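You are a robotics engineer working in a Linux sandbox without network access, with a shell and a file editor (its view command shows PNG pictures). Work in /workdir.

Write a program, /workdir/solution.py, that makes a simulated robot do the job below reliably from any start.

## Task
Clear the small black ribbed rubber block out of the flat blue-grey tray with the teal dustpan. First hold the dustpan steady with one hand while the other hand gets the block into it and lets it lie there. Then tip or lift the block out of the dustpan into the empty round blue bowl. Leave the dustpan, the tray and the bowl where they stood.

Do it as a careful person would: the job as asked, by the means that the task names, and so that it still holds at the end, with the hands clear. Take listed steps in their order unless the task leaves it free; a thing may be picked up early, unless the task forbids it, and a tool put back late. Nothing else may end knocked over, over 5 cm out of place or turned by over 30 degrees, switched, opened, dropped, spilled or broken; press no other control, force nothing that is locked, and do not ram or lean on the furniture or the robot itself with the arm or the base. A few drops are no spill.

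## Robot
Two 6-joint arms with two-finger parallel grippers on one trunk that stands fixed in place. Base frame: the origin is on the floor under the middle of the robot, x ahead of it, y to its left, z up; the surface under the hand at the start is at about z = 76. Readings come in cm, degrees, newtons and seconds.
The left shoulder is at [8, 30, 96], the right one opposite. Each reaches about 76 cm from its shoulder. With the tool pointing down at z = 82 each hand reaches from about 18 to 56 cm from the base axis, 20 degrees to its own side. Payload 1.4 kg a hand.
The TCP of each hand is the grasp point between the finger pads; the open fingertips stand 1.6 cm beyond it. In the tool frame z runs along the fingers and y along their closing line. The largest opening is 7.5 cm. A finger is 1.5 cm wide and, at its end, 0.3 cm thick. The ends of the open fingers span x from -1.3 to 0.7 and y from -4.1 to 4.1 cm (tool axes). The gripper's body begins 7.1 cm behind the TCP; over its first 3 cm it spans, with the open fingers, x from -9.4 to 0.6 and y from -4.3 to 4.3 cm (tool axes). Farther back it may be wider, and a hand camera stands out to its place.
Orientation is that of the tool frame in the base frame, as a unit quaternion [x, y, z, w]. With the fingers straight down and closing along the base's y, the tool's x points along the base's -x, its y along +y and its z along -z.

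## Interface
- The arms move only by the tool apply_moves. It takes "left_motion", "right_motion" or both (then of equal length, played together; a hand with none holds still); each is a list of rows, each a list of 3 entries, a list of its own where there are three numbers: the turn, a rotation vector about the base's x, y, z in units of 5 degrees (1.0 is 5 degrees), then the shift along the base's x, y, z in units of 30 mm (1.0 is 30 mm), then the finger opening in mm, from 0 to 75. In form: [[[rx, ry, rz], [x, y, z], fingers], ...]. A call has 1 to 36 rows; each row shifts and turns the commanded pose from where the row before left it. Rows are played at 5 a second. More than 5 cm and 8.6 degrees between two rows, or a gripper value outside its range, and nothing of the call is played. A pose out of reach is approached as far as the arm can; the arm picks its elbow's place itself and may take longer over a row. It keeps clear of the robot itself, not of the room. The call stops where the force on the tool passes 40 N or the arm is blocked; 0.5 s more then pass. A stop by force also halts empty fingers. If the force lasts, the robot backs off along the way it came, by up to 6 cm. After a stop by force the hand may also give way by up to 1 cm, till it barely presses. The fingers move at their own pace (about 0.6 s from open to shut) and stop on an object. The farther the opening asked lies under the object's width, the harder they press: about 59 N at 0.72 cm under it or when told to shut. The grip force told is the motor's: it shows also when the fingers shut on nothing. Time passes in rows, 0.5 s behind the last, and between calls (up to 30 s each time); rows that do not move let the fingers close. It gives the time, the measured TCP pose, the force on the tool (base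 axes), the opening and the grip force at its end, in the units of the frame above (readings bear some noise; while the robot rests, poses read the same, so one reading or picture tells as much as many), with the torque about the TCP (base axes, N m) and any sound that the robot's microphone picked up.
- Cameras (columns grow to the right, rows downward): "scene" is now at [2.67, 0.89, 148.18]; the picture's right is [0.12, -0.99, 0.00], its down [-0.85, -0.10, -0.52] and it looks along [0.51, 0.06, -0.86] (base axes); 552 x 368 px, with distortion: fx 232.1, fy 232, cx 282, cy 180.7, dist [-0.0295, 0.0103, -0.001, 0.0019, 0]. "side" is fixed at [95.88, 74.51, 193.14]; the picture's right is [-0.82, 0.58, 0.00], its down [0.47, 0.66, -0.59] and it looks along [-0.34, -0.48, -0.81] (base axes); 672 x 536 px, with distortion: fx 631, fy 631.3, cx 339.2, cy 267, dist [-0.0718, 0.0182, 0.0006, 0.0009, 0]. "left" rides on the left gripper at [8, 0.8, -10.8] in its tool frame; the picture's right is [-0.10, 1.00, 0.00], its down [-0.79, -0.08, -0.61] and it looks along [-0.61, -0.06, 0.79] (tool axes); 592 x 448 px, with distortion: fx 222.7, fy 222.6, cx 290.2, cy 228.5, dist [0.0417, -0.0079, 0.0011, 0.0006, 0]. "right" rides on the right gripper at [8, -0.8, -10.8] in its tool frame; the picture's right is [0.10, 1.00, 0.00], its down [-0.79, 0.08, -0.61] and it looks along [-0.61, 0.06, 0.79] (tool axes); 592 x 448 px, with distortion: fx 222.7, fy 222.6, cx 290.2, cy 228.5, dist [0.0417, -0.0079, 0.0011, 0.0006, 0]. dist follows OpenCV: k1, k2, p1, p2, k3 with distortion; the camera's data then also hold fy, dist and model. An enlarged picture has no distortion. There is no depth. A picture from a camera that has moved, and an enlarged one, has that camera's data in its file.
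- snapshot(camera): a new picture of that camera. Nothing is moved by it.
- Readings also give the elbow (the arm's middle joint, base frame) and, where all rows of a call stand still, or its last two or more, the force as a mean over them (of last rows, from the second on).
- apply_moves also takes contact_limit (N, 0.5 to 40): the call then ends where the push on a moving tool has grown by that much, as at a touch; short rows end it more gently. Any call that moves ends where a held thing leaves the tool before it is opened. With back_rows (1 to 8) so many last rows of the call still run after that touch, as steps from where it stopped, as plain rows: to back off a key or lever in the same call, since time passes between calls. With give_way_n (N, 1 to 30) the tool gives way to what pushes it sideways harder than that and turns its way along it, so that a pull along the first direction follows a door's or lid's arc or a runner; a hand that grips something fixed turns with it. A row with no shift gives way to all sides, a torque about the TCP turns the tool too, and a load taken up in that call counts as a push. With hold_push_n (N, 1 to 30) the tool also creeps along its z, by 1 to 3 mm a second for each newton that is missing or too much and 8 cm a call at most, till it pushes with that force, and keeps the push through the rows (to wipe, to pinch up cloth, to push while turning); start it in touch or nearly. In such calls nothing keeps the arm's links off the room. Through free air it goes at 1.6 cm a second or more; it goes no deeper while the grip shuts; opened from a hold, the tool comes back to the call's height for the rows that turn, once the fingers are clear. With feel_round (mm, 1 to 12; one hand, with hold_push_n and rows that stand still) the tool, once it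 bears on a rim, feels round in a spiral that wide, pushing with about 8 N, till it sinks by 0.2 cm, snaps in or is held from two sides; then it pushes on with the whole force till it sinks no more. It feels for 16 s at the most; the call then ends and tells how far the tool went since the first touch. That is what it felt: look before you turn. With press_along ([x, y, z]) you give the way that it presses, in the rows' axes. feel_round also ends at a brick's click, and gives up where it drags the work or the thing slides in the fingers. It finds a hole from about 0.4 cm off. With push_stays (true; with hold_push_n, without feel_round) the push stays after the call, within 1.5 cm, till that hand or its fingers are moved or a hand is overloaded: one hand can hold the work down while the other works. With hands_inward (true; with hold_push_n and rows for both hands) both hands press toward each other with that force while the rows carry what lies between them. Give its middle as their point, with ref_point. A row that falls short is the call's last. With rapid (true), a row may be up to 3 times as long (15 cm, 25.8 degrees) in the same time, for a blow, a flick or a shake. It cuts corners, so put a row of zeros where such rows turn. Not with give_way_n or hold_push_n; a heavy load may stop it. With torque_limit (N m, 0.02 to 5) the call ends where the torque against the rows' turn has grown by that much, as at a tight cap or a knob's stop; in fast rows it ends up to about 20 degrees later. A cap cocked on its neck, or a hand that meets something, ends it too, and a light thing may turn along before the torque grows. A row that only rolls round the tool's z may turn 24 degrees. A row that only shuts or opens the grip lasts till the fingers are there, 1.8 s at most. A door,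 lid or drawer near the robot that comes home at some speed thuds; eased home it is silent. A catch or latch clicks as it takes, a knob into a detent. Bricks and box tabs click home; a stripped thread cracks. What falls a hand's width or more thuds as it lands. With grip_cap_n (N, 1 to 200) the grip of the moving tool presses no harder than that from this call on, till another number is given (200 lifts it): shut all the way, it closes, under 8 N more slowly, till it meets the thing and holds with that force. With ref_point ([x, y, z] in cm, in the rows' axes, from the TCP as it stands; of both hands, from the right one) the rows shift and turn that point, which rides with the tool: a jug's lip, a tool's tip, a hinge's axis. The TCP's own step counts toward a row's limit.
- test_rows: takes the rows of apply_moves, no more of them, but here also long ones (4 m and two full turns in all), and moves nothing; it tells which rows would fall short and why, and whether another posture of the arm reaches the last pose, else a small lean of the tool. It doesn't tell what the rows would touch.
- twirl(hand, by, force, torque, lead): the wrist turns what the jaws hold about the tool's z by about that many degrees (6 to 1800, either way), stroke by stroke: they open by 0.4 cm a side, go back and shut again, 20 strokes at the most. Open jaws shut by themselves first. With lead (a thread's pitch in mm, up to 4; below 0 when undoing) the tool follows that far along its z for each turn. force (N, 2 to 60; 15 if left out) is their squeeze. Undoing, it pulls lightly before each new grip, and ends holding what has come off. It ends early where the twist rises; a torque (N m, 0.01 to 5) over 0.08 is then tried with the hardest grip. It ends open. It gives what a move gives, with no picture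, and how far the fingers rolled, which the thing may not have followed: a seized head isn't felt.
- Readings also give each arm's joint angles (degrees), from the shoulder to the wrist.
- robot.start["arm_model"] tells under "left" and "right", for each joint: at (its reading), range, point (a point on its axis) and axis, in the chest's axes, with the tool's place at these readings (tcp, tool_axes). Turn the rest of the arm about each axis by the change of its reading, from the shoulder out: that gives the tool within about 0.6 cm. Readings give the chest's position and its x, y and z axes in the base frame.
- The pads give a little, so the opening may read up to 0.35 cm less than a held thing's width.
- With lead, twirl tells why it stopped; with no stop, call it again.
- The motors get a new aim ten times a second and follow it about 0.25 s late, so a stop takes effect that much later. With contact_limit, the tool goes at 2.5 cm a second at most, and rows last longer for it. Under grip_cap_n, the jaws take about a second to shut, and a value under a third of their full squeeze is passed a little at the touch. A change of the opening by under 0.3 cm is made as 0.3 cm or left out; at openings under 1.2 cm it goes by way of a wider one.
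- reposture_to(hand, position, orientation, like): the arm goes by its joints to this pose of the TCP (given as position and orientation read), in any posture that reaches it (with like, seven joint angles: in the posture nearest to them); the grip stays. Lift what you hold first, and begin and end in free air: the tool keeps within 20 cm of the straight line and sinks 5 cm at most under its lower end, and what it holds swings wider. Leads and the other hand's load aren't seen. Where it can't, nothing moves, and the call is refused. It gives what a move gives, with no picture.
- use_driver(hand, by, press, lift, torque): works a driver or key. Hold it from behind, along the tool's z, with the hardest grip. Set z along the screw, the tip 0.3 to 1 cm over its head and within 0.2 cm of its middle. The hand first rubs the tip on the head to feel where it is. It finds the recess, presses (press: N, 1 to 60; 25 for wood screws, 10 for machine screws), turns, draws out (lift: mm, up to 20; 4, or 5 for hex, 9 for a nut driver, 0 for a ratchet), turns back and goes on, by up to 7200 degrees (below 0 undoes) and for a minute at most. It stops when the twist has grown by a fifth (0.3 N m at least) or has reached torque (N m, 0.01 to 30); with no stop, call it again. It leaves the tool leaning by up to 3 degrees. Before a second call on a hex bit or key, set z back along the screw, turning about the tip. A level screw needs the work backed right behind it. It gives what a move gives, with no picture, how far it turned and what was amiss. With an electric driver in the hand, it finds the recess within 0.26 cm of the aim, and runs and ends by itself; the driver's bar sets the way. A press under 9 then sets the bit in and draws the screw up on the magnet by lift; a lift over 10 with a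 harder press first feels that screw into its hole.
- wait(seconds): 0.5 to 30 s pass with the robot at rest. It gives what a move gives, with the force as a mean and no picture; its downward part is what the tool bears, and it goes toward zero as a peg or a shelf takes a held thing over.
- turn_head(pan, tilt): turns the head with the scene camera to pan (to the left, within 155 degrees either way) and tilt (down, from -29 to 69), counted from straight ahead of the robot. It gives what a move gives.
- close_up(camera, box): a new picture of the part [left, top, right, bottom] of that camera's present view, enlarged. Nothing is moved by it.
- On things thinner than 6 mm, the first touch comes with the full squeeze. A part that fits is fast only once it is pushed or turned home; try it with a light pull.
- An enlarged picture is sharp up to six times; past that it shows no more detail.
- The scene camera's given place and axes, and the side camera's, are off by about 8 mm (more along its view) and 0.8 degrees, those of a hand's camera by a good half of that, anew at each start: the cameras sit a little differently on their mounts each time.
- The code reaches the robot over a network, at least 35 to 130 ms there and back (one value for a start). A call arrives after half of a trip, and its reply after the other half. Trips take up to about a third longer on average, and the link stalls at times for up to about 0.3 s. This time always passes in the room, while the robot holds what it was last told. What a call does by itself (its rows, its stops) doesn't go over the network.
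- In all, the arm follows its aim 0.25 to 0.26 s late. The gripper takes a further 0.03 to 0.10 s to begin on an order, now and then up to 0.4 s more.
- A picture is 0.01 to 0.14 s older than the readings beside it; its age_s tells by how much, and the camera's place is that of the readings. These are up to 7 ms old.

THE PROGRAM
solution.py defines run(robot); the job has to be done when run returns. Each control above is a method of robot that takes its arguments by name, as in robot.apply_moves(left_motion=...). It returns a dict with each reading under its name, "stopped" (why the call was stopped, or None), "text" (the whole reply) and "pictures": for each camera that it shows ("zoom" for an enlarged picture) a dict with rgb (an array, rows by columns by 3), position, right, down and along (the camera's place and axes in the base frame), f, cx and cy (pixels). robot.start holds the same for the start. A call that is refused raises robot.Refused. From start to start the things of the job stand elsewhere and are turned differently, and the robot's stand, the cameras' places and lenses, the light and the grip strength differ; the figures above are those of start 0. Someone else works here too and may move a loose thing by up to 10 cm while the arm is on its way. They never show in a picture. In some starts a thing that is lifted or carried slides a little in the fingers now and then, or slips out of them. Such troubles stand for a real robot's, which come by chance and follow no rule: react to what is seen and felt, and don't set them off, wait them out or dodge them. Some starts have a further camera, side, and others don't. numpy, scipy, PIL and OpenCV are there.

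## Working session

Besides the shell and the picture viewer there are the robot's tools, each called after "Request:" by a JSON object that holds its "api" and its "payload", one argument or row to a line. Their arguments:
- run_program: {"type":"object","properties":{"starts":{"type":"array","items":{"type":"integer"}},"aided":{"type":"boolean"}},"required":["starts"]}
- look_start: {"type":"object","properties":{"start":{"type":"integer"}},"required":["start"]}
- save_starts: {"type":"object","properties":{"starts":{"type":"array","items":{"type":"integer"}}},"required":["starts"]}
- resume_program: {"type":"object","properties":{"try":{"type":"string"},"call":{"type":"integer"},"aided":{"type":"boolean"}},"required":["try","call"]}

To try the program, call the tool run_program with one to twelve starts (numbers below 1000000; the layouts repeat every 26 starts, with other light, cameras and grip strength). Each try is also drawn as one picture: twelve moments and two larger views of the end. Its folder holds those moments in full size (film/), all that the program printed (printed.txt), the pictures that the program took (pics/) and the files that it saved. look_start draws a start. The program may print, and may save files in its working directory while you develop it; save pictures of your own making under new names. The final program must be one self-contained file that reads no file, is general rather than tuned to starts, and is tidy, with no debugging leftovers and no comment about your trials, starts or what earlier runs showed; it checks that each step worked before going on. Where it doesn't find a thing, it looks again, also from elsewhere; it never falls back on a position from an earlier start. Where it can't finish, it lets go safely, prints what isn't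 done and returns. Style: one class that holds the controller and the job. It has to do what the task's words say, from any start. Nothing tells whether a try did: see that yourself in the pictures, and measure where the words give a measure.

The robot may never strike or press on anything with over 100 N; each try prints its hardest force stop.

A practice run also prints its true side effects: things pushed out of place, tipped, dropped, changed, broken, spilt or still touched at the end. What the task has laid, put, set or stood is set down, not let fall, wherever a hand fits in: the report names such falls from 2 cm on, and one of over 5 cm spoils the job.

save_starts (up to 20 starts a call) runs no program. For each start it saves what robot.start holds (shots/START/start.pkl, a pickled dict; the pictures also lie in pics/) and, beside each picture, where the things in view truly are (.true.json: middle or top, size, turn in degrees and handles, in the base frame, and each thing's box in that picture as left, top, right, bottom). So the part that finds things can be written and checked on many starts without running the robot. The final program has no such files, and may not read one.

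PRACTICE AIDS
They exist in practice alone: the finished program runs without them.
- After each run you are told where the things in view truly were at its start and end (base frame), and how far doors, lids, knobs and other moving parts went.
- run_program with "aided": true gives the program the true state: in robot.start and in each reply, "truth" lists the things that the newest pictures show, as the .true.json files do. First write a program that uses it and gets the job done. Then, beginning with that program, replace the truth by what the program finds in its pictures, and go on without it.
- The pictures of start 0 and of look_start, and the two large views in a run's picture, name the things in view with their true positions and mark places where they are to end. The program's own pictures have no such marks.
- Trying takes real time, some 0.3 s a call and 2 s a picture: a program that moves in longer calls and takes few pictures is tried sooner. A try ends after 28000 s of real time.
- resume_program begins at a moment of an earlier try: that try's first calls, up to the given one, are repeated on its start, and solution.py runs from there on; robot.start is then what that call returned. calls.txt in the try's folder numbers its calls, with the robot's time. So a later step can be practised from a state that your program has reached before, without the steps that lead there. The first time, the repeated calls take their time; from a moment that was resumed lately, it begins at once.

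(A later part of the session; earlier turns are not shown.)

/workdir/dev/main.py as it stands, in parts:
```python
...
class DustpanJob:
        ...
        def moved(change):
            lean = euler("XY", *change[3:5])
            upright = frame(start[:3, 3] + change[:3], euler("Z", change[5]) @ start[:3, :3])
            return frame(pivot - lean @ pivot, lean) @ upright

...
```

```bash
cd /workdir; cat > solution.py <<'E'
def run(robot):
    print(robot.start["text"][:1500])
    print(robot.start.get("stopped"))
E
```

```text
(no output)
```

Request:
{"api": "resume_program", "payload": {
  "try": "runs/025_start3002",
  "call": 69
}}

```text
start 3002: the program ran to its end; ended at 90 s after 0 calls; force stops 1, the hardest at 40 N; side effects: dustpan was pushed out of place; grip is still touched; picture: runs/027_start3002/film.png
truly, at the start (base frame, cm): dustpan middle [57.2, -8.0, 79.2], turned 0.0 degrees; rubber grip middle [54.0, -30.0, 77.2], turned -90.0 degrees; dustpan top [61.0, -8.0, 76.5], turned 0.0 degrees; blue wash bowl middle [50.7, 26.9, 80.6], turned -98.0 degrees; grey tray middle [60.0, -34.0, 77.1], turned -90.0 degrees; left bench drawer middle [59.8, 18.0, 63.3], slid to 0.0 (shut 0.0, open 31.0); right bench drawer middle [59.8, -44.0, 63.3], slid to 0.0 (shut 0.0, open 31.0)
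truly, at the end (base frame, cm): 
truly, parts that move: left bench drawer slides from 0 (shut) to 310 (open) mm: 0 at the start, 0 to 0 on the way, 0 at the end; right bench drawer slides from 0 (shut) to 310 (open) mm: 0 at the start, 0 to 0 on the way, 0 at the end; kitchen scale tare button slides from 0 (shut) to 2 (open) mm: -0 at the start, -0 to -0 on the way, -0 at the end
t: 89.9
left_position: [55.19, -7.37, 79.17]
left_orientation: [0.588, 0.753, -0.072, 0.287]
left_ft_force: [-4.9, 3.8, -0.2]
left_mean force: [6.84, -5.95, 3.5]
left_ft_torque: [-0.06, -0.02, 0.01]
left_width: 1.79
left_grip_force: 55.7
left_joint angles: [37.4, 68.2, 0.0, 45.8, 32.4, 81.8, -36.2]
left_elbow: [27.09, 13.88, 105.78]
right_position: [28.18, -39.96, 96.18]
right_orientation: [0.001, 1.0, -0.004, 0.003]
right_ft_force: [0.0, 0.4, 0.5]
right_mean force: [0.28, 0.12, 0.82]
right_ft_torque: [0.06, 0.01, 0.0]
right_width: 3.24
right_grip_force: 0.0
right_joint angles: [-20.3, 2.3, 0.0, 106.4, 70.9, 90.4, -20.2]
right_elbow: [8.79, -31.1, 122.4]
left joints allow a turn about the tool's z of: [80.0, -160.0]
chest position: [-0.0, 0.0, 95.99]
chest axes: [[1.0, 0.0, 0.0], [0.0, 1.0, 0.0], [0.0, 0.0, 1.0]]
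head pan, tilt: [0.0, 55.0]
stops so far: 1, the hardest at 40 N
stopped in row 1 (left hand): the force on the tool passed its limit at 40 N (the readings are from after the stop); the commanded pose is now the measured one
stopped in row 1 (left hand): the force on the tool passed its limit at 40 N (the readings are from after the stop); the commanded pose is now the measured one
```

```bash
cd /workdir; cp dev/main.py solution.py; d=$(ls -dt runs/* | head -1); echo $d; cat $d/printed.txt
```

```text
runs/027_start3002
t: 89.9
left_position: [55.19, -7.37, 79.17]
left_orientation: [0.588, 0.753, -0.072, 0.287]
left_ft_force: [-4.9, 3.8, -0.2]
left_mean force: [6.84, -5.95, 3.5]
left_ft_torque: [-0.06, -0.02, 0.01]
left_width: 1.79
left_grip_force: 55.7
left_joint angles: [37.4, 68.2, 0.0, 45.8, 32.4, 81.8, -36.2]
left_elbow: [27.09, 13.88, 105.78]
right_position: [28.18, -39.96, 96.18]
right_orientation: [0.001, 1.0, -0.004, 0.003]
right_ft_force: [0.0, 0.4, 0.5]
right_mean force: [0.28, 0.12, 0.82]
right_ft_torque: [0.06, 0.01, 0.0]
right_width: 3.24
right_grip_force: 0.0
right_joint angles: [-20.3, 2.3, 0.0, 106.4, 70.9, 90.4, -20.2]
right_elbow: [8.79, -31.1, 122.4]
left joints allow a turn about the tool's z of: [80.0, -160.0]
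chest position: [-0.0, 0.0, 95.99]
chest axes: [[1.0, 0.0, 0.0], [0.0, 1.0, 0.0], [0.0, 0.0, 1.0]]
head pan, tilt: [0.0, 55.0]
stops so far: 1, the hardest at 40 N
stopped in row 1 (left hand): the force on the tool passed its limit at 40 N (the readings are from after the stop); the commanded pose is now the measured one
stopped in row 1 (left hand): the force on the tool passed its limit at 40 N (the readings are from after the stop); the commanded pose is now the measured one
```

```bash
cd /workdir; cmp solution.py dev/main_v7.py && cmp solution.py runs/025_start3001/solution.py && echo "final file in place"
```

```text
final file in place
```

Request:
{"api": "run_program", "payload": {
  "starts": [3013,3014,3015,3016,3017,3018,3019,3020,3021,3022,3023,3024]
}}

```text
start 3013: the program ran to its end; ended at 145 s after 110 calls; force stops 0; side effects: none; picture: runs/028_start3013/film.png
truly, at the start (base frame, cm): dustpan middle [52.2, -3.0, 79.2], turned 0.0 degrees; rubber grip middle [49.0, -25.0, 77.2], turned -90.0 degrees; dustpan top [56.0, -3.0, 76.5], turned 0.0 degrees; blue wash bowl middle [62.7, 28.3, 80.6], turned -155.0 degrees; grey tray middle [55.0, -29.0, 77.1], turned -90.0 degrees; left bench drawer middle [54.8, 23.0, 63.3], slid to 0.0 (shut 0.0, open 31.0); right bench drawer middle [54.8, -39.0, 63.3], slid to 0.0 (shut 0.0, open 31.0); sponge middle [75.0, 53.0, 77.6]
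truly, at the end (base frame, cm): dustpan middle [52.5, -2.6, 79.2], turned 1.0 degrees; rubber grip middle [58.9, 27.9, 77.2], turned -167.0 degrees; dustpan top [56.2, -2.5, 76.5], turned 1.0 degrees; blue wash bowl middle [63.1, 28.3, 80.6], turned -155.0 degrees; grey tray middle [55.1, -29.0, 77.1], turned -90.0 degrees; right bench drawer middle [54.8, -39.0, 63.3], slid to 0.0 (shut 0.0, open 31.0)
truly, parts that move: left bench drawer slides from 0 (shut) to 310 (open) mm: 0 at the start, 0 to 0 on the way, 0 at the end; right bench drawer slides from 0 (shut) to 310 (open) mm: 0 at the start, 0 to 0 on the way, 0 at the end; kitchen scale tare button slides from 0 (shut) to 2 (open) mm: -0 at the start, -0 to -0 on the way, -0 at the end

start 3014: the program ran to its end; ended at 137 s after 105 calls; force stops 0; side effects: none; picture: runs/028_start3014/film.png
truly, at the start (base frame, cm): dustpan middle [68.4, -3.0, 79.2], turned -172.0 degrees; rubber grip middle [54.0, -30.0, 77.2], turned -90.0 degrees; dustpan top [64.7, -3.5, 76.5], turned -172.0 degrees; blue wash bowl middle [52.3, 30.9, 80.6], turned -79.0 degrees; grey tray middle [60.0, -34.0, 77.1], turned -90.0 degrees; left bench drawer middle [59.8, 18.0, 63.3], slid to 0.0 (shut 0.0, open 31.0); right bench drawer middle [59.8, -44.0, 63.3], slid to 0.0 (shut 0.0, open 31.0)
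truly, at the end (base frame, cm): dustpan middle [68.4, -3.3, 79.2], turned -172.0 degrees; rubber grip middle [52.6, 30.1, 77.2], turned -18.0 degrees; dustpan top [64.6, -3.8, 76.5], turned -172.0 degrees; blue wash bowl middle [52.3, 30.9, 80.6], turned -79.0 degrees; grey tray middle [59.7, -34.0, 77.1], turned -90.0 degrees
truly, parts that move: left bench drawer slides from 0 (shut) to 310 (open) mm: 0 at the start, 0 to 0 on the way, 0 at the end; right bench drawer slides from 0 (shut) to 310 (open) mm: 0 at the start, 0 to 0 on the way, 0 at the end; kitchen scale tare button slides from 0 (shut) to 2 (open) mm: -0 at the start, -0 to -0 on the way, -0 at the end

start 3015: the program ran to its end; ended at 140 s after 113 calls; force stops 0; side effects: none; picture: runs/028_start3015/film.png
truly, at the start (base frame, cm): dustpan middle [57.2, -8.0, 79.2], turned 0.0 degrees; rubber grip middle [54.0, -30.0, 77.2], turned -90.0 degrees; dustpan top [61.0, -8.0, 76.5], turned 0.0 degrees; blue wash bowl middle [64.5, 23.4, 80.6], turned 91.0 degrees; grey tray middle [60.0, -34.0, 77.1], turned -90.0 degrees; left bench drawer middle [59.8, 18.0, 63.3], slid to 0.0 (shut 0.0, open 31.0); right bench drawer middle [59.8, -44.0, 63.3], slid to 0.0 (shut 0.0, open 31.0)
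truly, at the end (base frame, cm): dustpan middle [56.8, -8.8, 79.2], turned 0.0 degrees; rubber grip middle [61.6, 24.2, 77.2], turned -14.0 degrees; dustpan top [60.6, -8.8, 76.5], turned 0.0 degrees; blue wash bowl middle [64.6, 23.4, 80.6], turned 91.0 degrees; grey tray middle [60.6, -33.7, 77.1], turned -90.0 degrees
truly, parts that move: left bench drawer slides from 0 (shut) to 310 (open) mm: 0 at the start, 0 to 0 on the way, 0 at the end; right bench drawer slides from 0 (shut) to 310 (open) mm: 0 at the start, 0 to 0 on the way, 0 at the end; kitchen scale tare button slides from 0 (shut) to 2 (open) mm: -0 at the start, -0 to -0 on the way, -0 at the end

start 3016: the program ran to its end; ended at 146 s after 110 calls; force stops 0; side effects: none; picture: runs/028_start3016/film.png
truly, at the start (base frame, cm): dustpan middle [52.2, -3.0, 79.2], turned 0.0 degrees; rubber grip middle [49.0, -25.0, 77.2], turned -90.0 degrees; dustpan top [56.0, -3.0, 76.5], turned 0.0 degrees; blue wash bowl middle [57.6, 27.7, 80.6], turned 148.0 degrees; grey tray middle [55.0, -29.0, 77.1], turned -90.0 degrees; left bench drawer middle [54.8, 23.0, 63.3], slid to 0.0 (shut 0.0, open 31.0); right bench drawer middle [54.8, -39.0, 63.3], slid to 0.0 (shut 0.0, open 31.0); sponge middle [75.0, 53.0, 77.6]
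truly, at the end (base frame, cm): dustpan middle [52.5, -2.8, 79.2], turned 0.0 degrees; rubber grip middle [64.6, 28.8, 77.2], turned -28.0 degrees; dustpan top [56.3, -2.8, 76.5], turned 0.0 degrees; blue wash bowl middle [68.3, 27.6, 80.6], turned 147.0 degrees; grey tray middle [55.1, -28.9, 77.1], turned -90.0 degrees; right bench drawer middle [54.8, -39.0, 63.3], slid to 0.0 (shut 0.0, open 31.0)
truly, parts that move: left bench drawer slides from 0 (shut) to 310 (open) mm: 0 at the start, 0 to 0 on the way, 0 at the end; right bench drawer slides from 0 (shut) to 310 (open) mm: 0 at the start, 0 to 0 on the way, 0 at the end; kitchen scale tare button slides from 0 (shut) to 2 (open) mm: -0 at the start, -0 to -0 on the way, -0 at the end

start 3017: the program ran to its end; ended at 105 s after 89 calls; force stops 0; side effects: none; picture: runs/028_start3017/film.png
truly, at the start (base frame, cm): dustpan middle [47.2, -3.0, 79.2], turned 0.0 degrees; rubber grip middle [44.0, -25.0, 77.2], turned -90.0 degrees; dustpan top [51.0, -3.0, 76.5], turned 0.0 degrees; blue wash bowl middle [54.3, 26.8, 80.6], turned 71.0 degrees; grey tray middle [50.0, -29.0, 77.1], turned -90.0 degrees; left bench drawer middle [49.8, 23.0, 63.3], slid to 0.0 (shut 0.0, open 31.0); right bench drawer middle [49.8, -39.0, 63.3], slid to 0.0 (shut 0.0, open 31.0); sponge middle [70.0, 53.0, 77.6]
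truly, at the end (base frame, cm): dustpan middle [47.4, -3.0, 79.2], turned 0.0 degrees; rubber grip middle [51.9, 28.6, 77.2], turned -29.0 degrees; dustpan top [51.2, -3.0, 76.5], turned 0.0 degrees; blue wash bowl middle [55.8, 26.8, 80.6], turned 70.0 degrees; grey tray middle [50.1, -28.8, 77.1], turned -90.0 degrees; right bench drawer middle [49.8, -39.0, 63.3], slid to 0.0 (shut 0.0, open 31.0); left bench drawer middle [49.8, 23.0, 63.3], slid to 0.0 (shut 0.0, open 31.0)
truly, parts that move: left bench drawer slides from 0 (shut) to 310 (open) mm: 0 at the start, 0 to 0 on the way, 0 at the end; right bench drawer slides from 0 (shut) to 310 (open) mm: 0 at the start, 0 to 0 on the way, 0 at the end; kitchen scale tare button slides from 0 (shut) to 2 (open) mm: -0 at the start, -0 to -0 on the way, -0 at the end

start 3018: the program ran to its end; ended at 145 s after 109 calls; force stops 0; side effects: none; picture: runs/028_start3018/film.png
truly, at the start (base frame, cm): dustpan middle [52.2, -8.0, 79.2], turned 0.0 degrees; rubber grip middle [49.0, -30.0, 77.2], turned -90.0 degrees; dustpan top [56.0, -8.0, 76.5], turned 0.0 degrees; blue wash bowl middle [51.1, 23.7, 80.6], turned -50.0 degrees; grey tray middle [55.0, -34.0, 77.1], turned -90.0 degrees; left bench drawer middle [54.8, 18.0, 63.3], slid to 0.0 (shut 0.0, open 31.0); right bench drawer middle [54.8, -44.0, 63.3], slid to 0.0 (shut 0.0, open 31.0); sponge middle [75.0, 48.0, 77.6]
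truly, at the end (base frame, cm): dustpan middle [51.8, -8.1, 79.2], turned 1.0 degrees; rubber grip middle [48.5, 25.8, 77.2], turned -30.0 degrees; dustpan top [55.6, -8.0, 76.5], turned 1.0 degrees; blue wash bowl middle [52.0, 23.6, 80.6], turned -50.0 degrees; grey tray middle [54.9, -33.9, 77.1], turned -90.0 degrees; right bench drawer middle [54.8, -44.0, 63.3], slid to 0.0 (shut 0.0, open 31.0)
truly, parts that move: left bench drawer slides from 0 (shut) to 310 (open) mm: 0 at the start, 0 to 0 on the way, 0 at the end; right bench drawer slides from 0 (shut) to 310 (open) mm: 0 at the start, 0 to 0 on the way, 0 at the end; kitchen scale tare button slides from 0 (shut) to 2 (open) mm: -0 at the start, -0 to -0 on the way, -0 at the end

start 3019: the program ran to its end; ended at 158 s after 116 calls; force stops 0; side effects: none; picture: runs/028_start3019/film.png
truly, at the start (base frame, cm): dustpan middle [57.2, -8.0, 79.2], turned 0.0 degrees; rubber grip middle [54.0, -30.0, 77.2], turned -90.0 degrees; dustpan top [61.0, -8.0, 76.5], turned 0.0 degrees; blue wash bowl middle [53.4, 23.6, 80.6], turned -95.0 degrees; grey tray middle [60.0, -34.0, 77.1], turned -90.0 degrees; left bench drawer middle [59.8, 18.0, 63.3], slid to 0.0 (shut 0.0, open 31.0); right bench drawer middle [59.8, -44.0, 63.3], slid to 0.0 (shut 0.0, open 31.0)
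truly, at the end (base frame, cm): dustpan middle [65.5, -9.0, 79.2], turned 0.0 degrees; rubber grip middle [51.0, 25.2, 77.2], turned -11.0 degrees; dustpan top [69.3, -9.0, 76.5], turned 0.0 degrees; blue wash bowl middle [54.3, 23.8, 80.6], turned -97.0 degrees; grey tray middle [59.9, -33.9, 77.1], turned -90.0 degrees
truly, parts that move: left bench drawer slides from 0 (shut) to 310 (open) mm: 0 at the start, 0 to 0 on the way, 0 at the end; right bench drawer slides from 0 (shut) to 310 (open) mm: 0 at the start, 0 to 0 on the way, 0 at the end; kitchen scale tare button slides from 0 (shut) to 2 (open) mm: -0 at the start, -0 to -0 on the way, -0 at the end

start 3020: the program ran to its end; ended at 185 s after 121 calls; force stops 0; side effects: none; picture: runs/028_start3020/film.png
truly, at the start (base frame, cm): dustpan middle [52.2, -3.0, 79.2], turned 0.0 degrees; rubber grip middle [49.0, -25.0, 77.2], turned -90.0 degrees; dustpan top [56.0, -3.0, 76.5], turned 0.0 degrees; blue wash bowl middle [56.8, 26.7, 80.6], turned -163.0 degrees; grey tray middle [55.0, -29.0, 77.1], turned -90.0 degrees; left bench drawer middle [54.8, 23.0, 63.3], slid to 0.0 (shut 0.0, open 31.0); right bench drawer middle [54.8, -39.0, 63.3], slid to 0.0 (shut 0.0, open 31.0); sponge middle [75.0, 53.0, 77.6]
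truly, at the end (base frame, cm): dustpan middle [52.5, -2.8, 79.2], turned -2.0 degrees; rubber grip middle [53.0, 24.4, 77.2], turned 30.0 degrees; dustpan top [56.3, -3.0, 76.5], turned -2.0 degrees; blue wash bowl middle [57.0, 26.7, 80.6], turned -163.0 degrees; grey tray middle [55.5, -29.0, 77.1], turned -90.0 degrees; right bench drawer middle [54.8, -39.0, 63.3], slid to 0.0 (shut 0.0, open 31.0)
truly, parts that move: left bench drawer slides from 0 (shut) to 310 (open) mm: 0 at the start, 0 to 0 on the way, 0 at the end; right bench drawer slides from 0 (shut) to 310 (open) mm: 0 at the start, 0 to 0 on the way, 0 at the end; kitchen scale tare button slides from 0 (shut) to 2 (open) mm: -0 at the start, -0 to -0 on the way, -0 at the end

start 3021: the program ran to its end; ended at 154 s after 110 calls; force stops 0; side effects: none; picture: runs/028_start3021/film.png
truly, at the start (base frame, cm): dustpan middle [52.2, -3.0, 79.2], turned 0.0 degrees; rubber grip middle [49.0, -25.0, 77.2], turned -90.0 degrees; dustpan top [56.0, -3.0, 76.5], turned 0.0 degrees; blue wash bowl middle [50.6, 29.8, 80.6], turned -4.0 degrees; grey tray middle [55.0, -29.0, 77.1], turned -90.0 degrees; right bench drawer middle [54.8, -39.0, 63.3], slid to 0.0 (shut 0.0, open 31.0); left bench drawer middle [54.8, 23.0, 63.3], slid to 0.0 (shut 0.0, open 31.0); sponge middle [75.0, 53.0, 77.6]
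truly, at the end (base frame, cm): dustpan middle [61.4, -3.0, 79.2], turned -4.0 degrees; rubber grip middle [49.4, 29.9, 77.2], turned -147.0 degrees; dustpan top [65.2, -3.3, 76.5], turned -4.0 degrees; blue wash bowl middle [50.6, 29.8, 80.6], turned -4.0 degrees; grey tray middle [55.6, -29.0, 77.1], turned -90.0 degrees; right bench drawer middle [54.8, -39.0, 63.3], slid to 0.0 (shut 0.0, open 31.0)
truly, parts that move: right bench drawer slides from 0 (shut) to 310 (open) mm: 0 at the start, 0 to 0 on the way, 0 at the end; left bench drawer slides from 0 (shut) to 310 (open) mm: 0 at the start, 0 to 0 on the way, 0 at the end; kitchen scale tare button slides from 0 (shut) to 2 (open) mm: -0 at the start, -0 to -0 on the way, -0 at the end

start 3022: the program ran to its end; ended at 130 s after 106 calls; force stops 0; side effects: none; picture: runs/028_start3022/film.png
truly, at the start (base frame, cm): dustpan middle [57.2, -8.0, 79.2], turned 0.0 degrees; rubber grip middle [54.0, -30.0, 77.2], turned -90.0 degrees; dustpan top [61.0, -8.0, 76.5], turned 0.0 degrees; blue wash bowl middle [51.4, 26.0, 80.6], turned 108.0 degrees; grey tray middle [60.0, -34.0, 77.1], turned -90.0 degrees; left bench drawer middle [59.8, 18.0, 63.3], slid to 0.0 (shut 0.0, open 31.0); right bench drawer middle [59.8, -44.0, 63.3], slid to 0.0 (shut 0.0, open 31.0)
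truly, at the end (base frame, cm): dustpan middle [57.1, -8.6, 79.2], turned 0.0 degrees; rubber grip middle [51.3, 26.0, 77.2], turned -151.0 degrees; dustpan top [60.8, -8.6, 76.5], turned 0.0 degrees; blue wash bowl middle [51.4, 26.0, 80.6], turned 108.0 degrees; grey tray middle [61.0, -34.0, 77.1], turned -90.0 degrees
truly, parts that move: left bench drawer slides from 0 (shut) to 310 (open) mm: 0 at the start, 0 to 0 on the way, 0 at the end; right bench drawer slides from 0 (shut) to 310 (open) mm: 0 at the start, 0 to 0 on the way, 0 at the end; kitchen scale tare button slides from 0 (shut) to 2 (open) mm: -0 at the start, -0 to -0 on the way, -0 at the end

start 3023: the program ran to its end; ended at 130 s after 105 calls; force stops 0; side effects: none; picture: runs/028_start3023/film.png
truly, at the start (base frame, cm): dustpan middle [52.2, -3.0, 79.2], turned 0.0 degrees; rubber grip middle [49.0, -25.0, 77.2], turned -90.0 degrees; dustpan top [56.0, -3.0, 76.5], turned 0.0 degrees; blue wash bowl middle [53.0, 26.6, 80.6], turned 171.0 degrees; grey tray middle [55.0, -29.0, 77.1], turned -90.0 degrees; left bench drawer middle [54.8, 23.0, 63.3], slid to 0.0 (shut 0.0, open 31.0); right bench drawer middle [54.8, -39.0, 63.3], slid to 0.0 (shut 0.0, open 31.0); sponge middle [75.0, 53.0, 77.6]
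truly, at the end (base frame, cm): dustpan middle [52.4, -2.6, 79.2], turned 1.0 degrees; rubber grip middle [53.9, 25.5, 77.2], turned -134.0 degrees; dustpan top [56.2, -2.6, 76.5], turned 1.0 degrees; blue wash bowl middle [53.1, 26.6, 80.6], turned 171.0 degrees; grey tray middle [55.0, -29.0, 77.1], turned -90.0 degrees; right bench drawer middle [54.8, -39.0, 63.3], slid to 0.0 (shut 0.0, open 31.0)
truly, parts that move: left bench drawer slides from 0 (shut) to 310 (open) mm: 0 at the start, 0 to 0 on the way, 0 at the end; right bench drawer slides from 0 (shut) to 310 (open) mm: 0 at the start, 0 to 0 on the way, 0 at the end; kitchen scale tare button slides from 0 (shut) to 2 (open) mm: -0 at the start, -0 to -0 on the way, -0 at the end

start 3024: the program ran to its end; ended at 130 s after 103 calls; force stops 0; side effects: none; picture: runs/028_start3024/film.png
truly, at the start (base frame, cm): dustpan middle [62.2, -3.0, 79.2], turned 0.0 degrees; rubber grip middle [59.0, -25.0, 77.2], turned -90.0 degrees; dustpan top [66.0, -3.0, 76.5], turned 0.0 degrees; blue wash bowl middle [56.5, 27.8, 80.6], turned 33.0 degrees; grey tray middle [65.0, -29.0, 77.1], turned -90.0 degrees; right bench drawer middle [64.8, -39.0, 63.3], slid to 0.0 (shut 0.0, open 31.0); left bench drawer middle [64.8, 23.0, 63.3], slid to 0.0 (shut 0.0, open 31.0)
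truly, at the end (base frame, cm): dustpan middle [62.2, -2.6, 79.2], turned 0.0 degrees; rubber grip middle [57.2, 28.0, 77.2], turned -106.0 degrees; dustpan top [66.0, -2.6, 76.5], turned 0.0 degrees; blue wash bowl middle [56.7, 27.8, 80.6], turned 33.0 degrees; grey tray middle [65.7, -29.0, 77.1], turned -90.0 degrees
truly, parts that move: right bench drawer slides from 0 (shut) to 310 (open) mm: 0 at the start, 0 to 0 on the way, 0 at the end; left bench drawer slides from 0 (shut) to 310 (open) mm: 0 at the start, 0 to 0 on the way, 0 at the end; kitchen scale tare button slides from 0 (shut) to 2 (open) mm: -0 at the start, -0 to -0 on the way, -0 at the end
```

```bash
cd /workdir; cat runs/028_*/printed.txt | wc -c; python - <<'E'
import glob,cv2,numpy as np,os
rows=[]
for d in ['025_start3001','025_start3007','025_start3009','025_start3011','028_start3016','028_start3019','028_start3021']:
    fs=sorted(glob.glob(f'runs/{d}/pics/*_zoom.png'))
    ims=[]
    for f in fs[:3]+fs[-1:]:
        im=cv2.resize(cv2.imread(f),(360,170)); cv2.putText(im,d[-4:]+' '+os.path.basename(f)[:3],(3,14),0,0.5,(0,0,255),2); ims.append(im)
    rows.append(np.hstack(ims))
cv2.imwrite('/tmp/moved.png',np.vstack(rows))
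for d in ['025_start3006','028_start3020','025_start3001']:
    print(d,' '.join(os.path.basename(f)[:-4] for f in sorted(glob.glob(f'runs/{d}/pics/*.png'))[4:]))
E
```

```text
0
025_start3006 007_scene 008_zoom 011_left 013_zoom 017_left 019_left 024_left 025_zoom 030_right 032_right 047_right 049_right 065_right 072_zoom 075_left 078_zoom 081_left 083_zoom 086_left 088_left 103_left 105_left 107_zoom 119_zoom 123_left 125_zoom 128_left 130_zoom 133_left 135_left 138_left 139_zoom 146_zoom
028_start3020 007_scene 008_zoom 011_left 013_zoom 016_left 018_left 022_left 023_zoom 028_right 030_right 046_right 048_zoom 051_right 053_right 068_right 075_zoom 078_left 080_zoom 083_left 085_left 099_left 101_zoom 103_left 106_left 108_zoom 117_zoom 120_left 122_zoom 125_left 127_zoom 130_left 132_left 135_left 136_zoom 143_zoom
025_start3001 007_scene 008_zoom 011_left 013_left 017_left 018_zoom 023_zoom 026_left 028_left 033_left 034_zoom 039_right 041_right 055_right 058_right 073_right 080_zoom 083_left 085_left 100_left 102_left 105_zoom 117_zoom 120_left 123_zoom 125_left 127_left 132_left 133_zoom 139_zoom
```

View /tmp/moved.png

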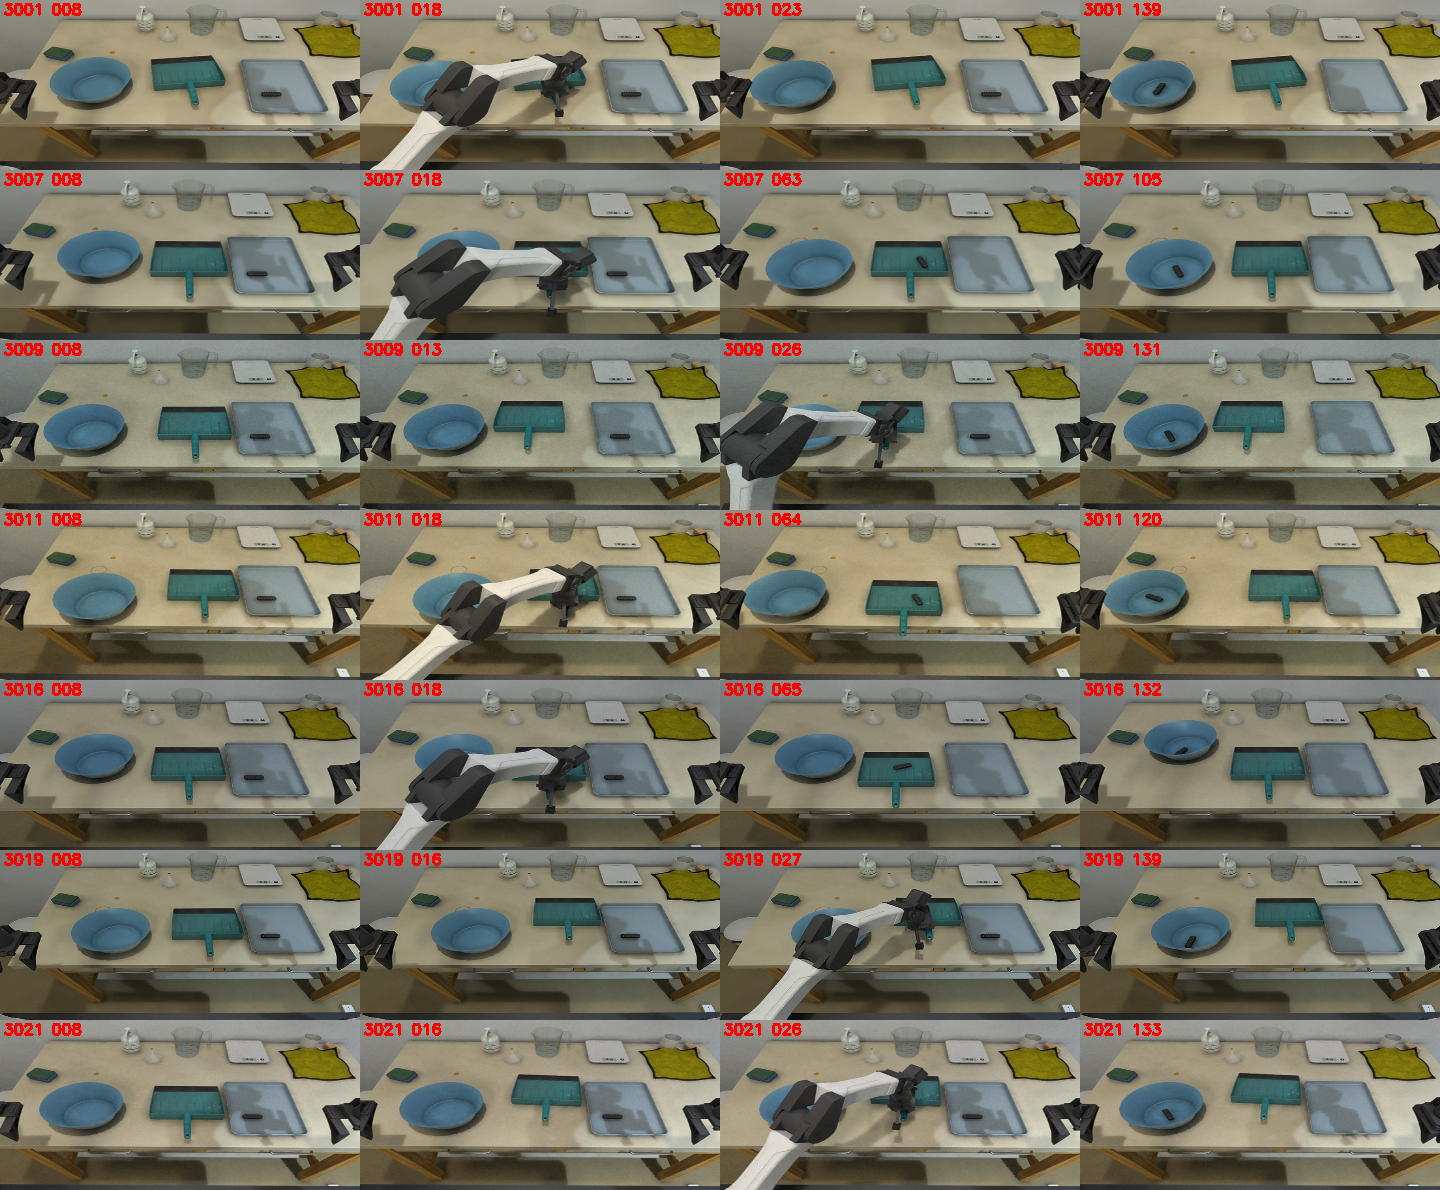

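View /workdir/runs/028_start3020/film.png

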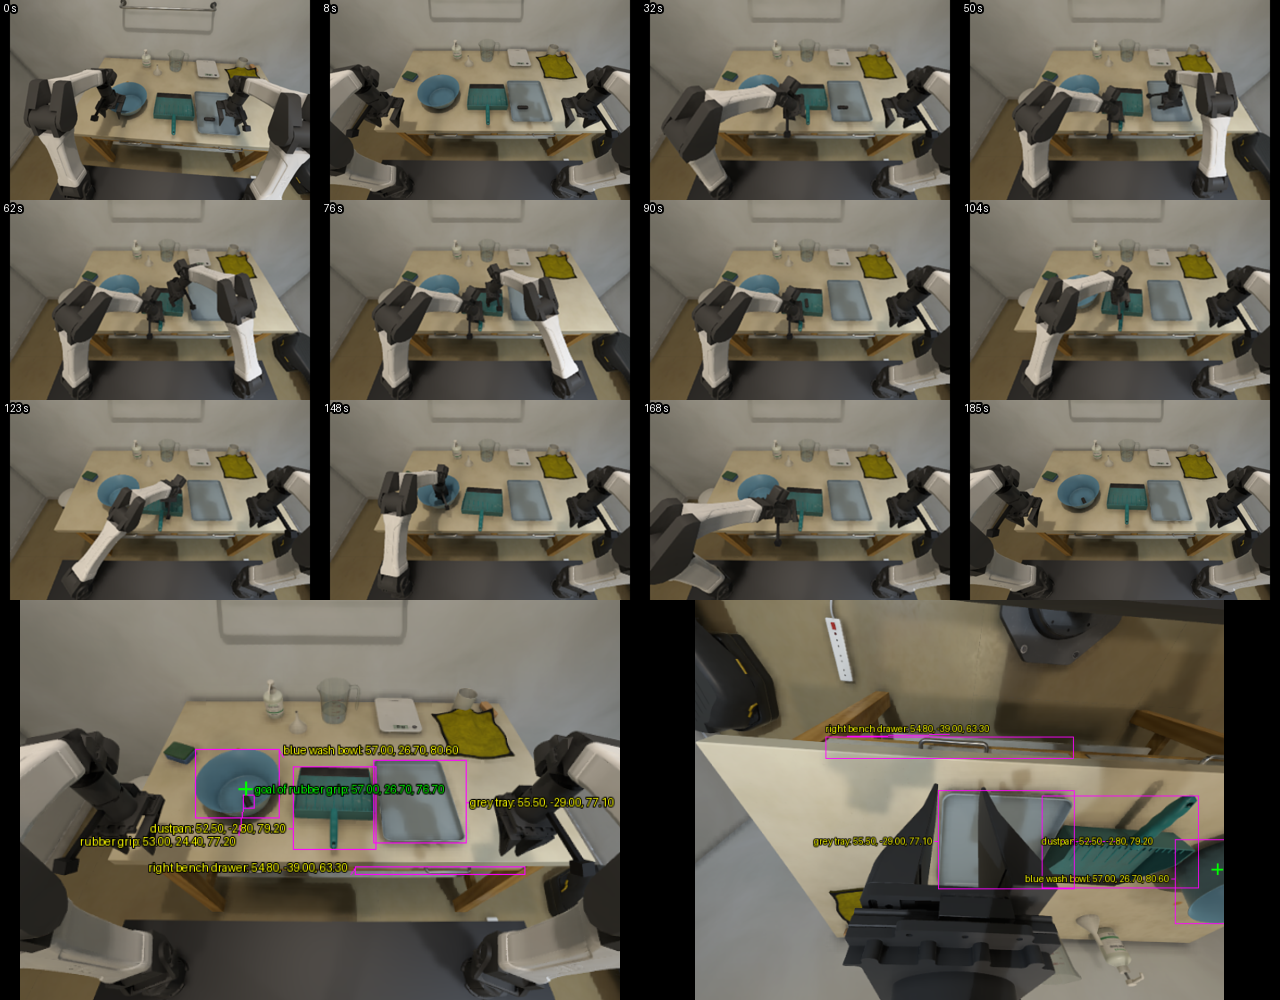

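```bash
cd /workdir; python - <<'E'
import glob
for d in sorted(glob.glob('runs/025_*')+glob.glob('runs/028_*')):
    L=[l.split() for l in open(d+'/calls.txt')]
    n=run=0; t0=0
    for l in L:
        t=float(l[1]); short=l[3]=='apply_moves' and t-t0<1.15; t0=t
        if short: run+=1
        else:
            n+=run>=4; run=0
    print(d[-4:],n,end=' | ')
E
echo; cmp solution.py runs/028_start3024/solution.py && echo "solution.py is the tested file"; grep -c "" solution.py; grep -n "pickle\|log(\|TRACE\|truth" solution.py
```

```text
3001 4 | 3002 4 | 3003 4 | 3004 4 | 3005 4 | 3006 4 | 3007 4 | 3008 4 | 3009 4 | 3010 4 | 3011 4 | 3012 4 | 3013 4 | 3014 4 | 3015 4 | 3016 4 | 3017 4 | 3018 4 | 3019 4 | 3020 4 | 3021 4 | 3022 4 | 3023 4 | 3024 4 | 
solution.py is the tested file
1036
572:        red, green, blue = cv2.split(np.log(cv2.GaussianBlur(rgb.astype(np.float32), (0, 0), 1.0) + 4))
```

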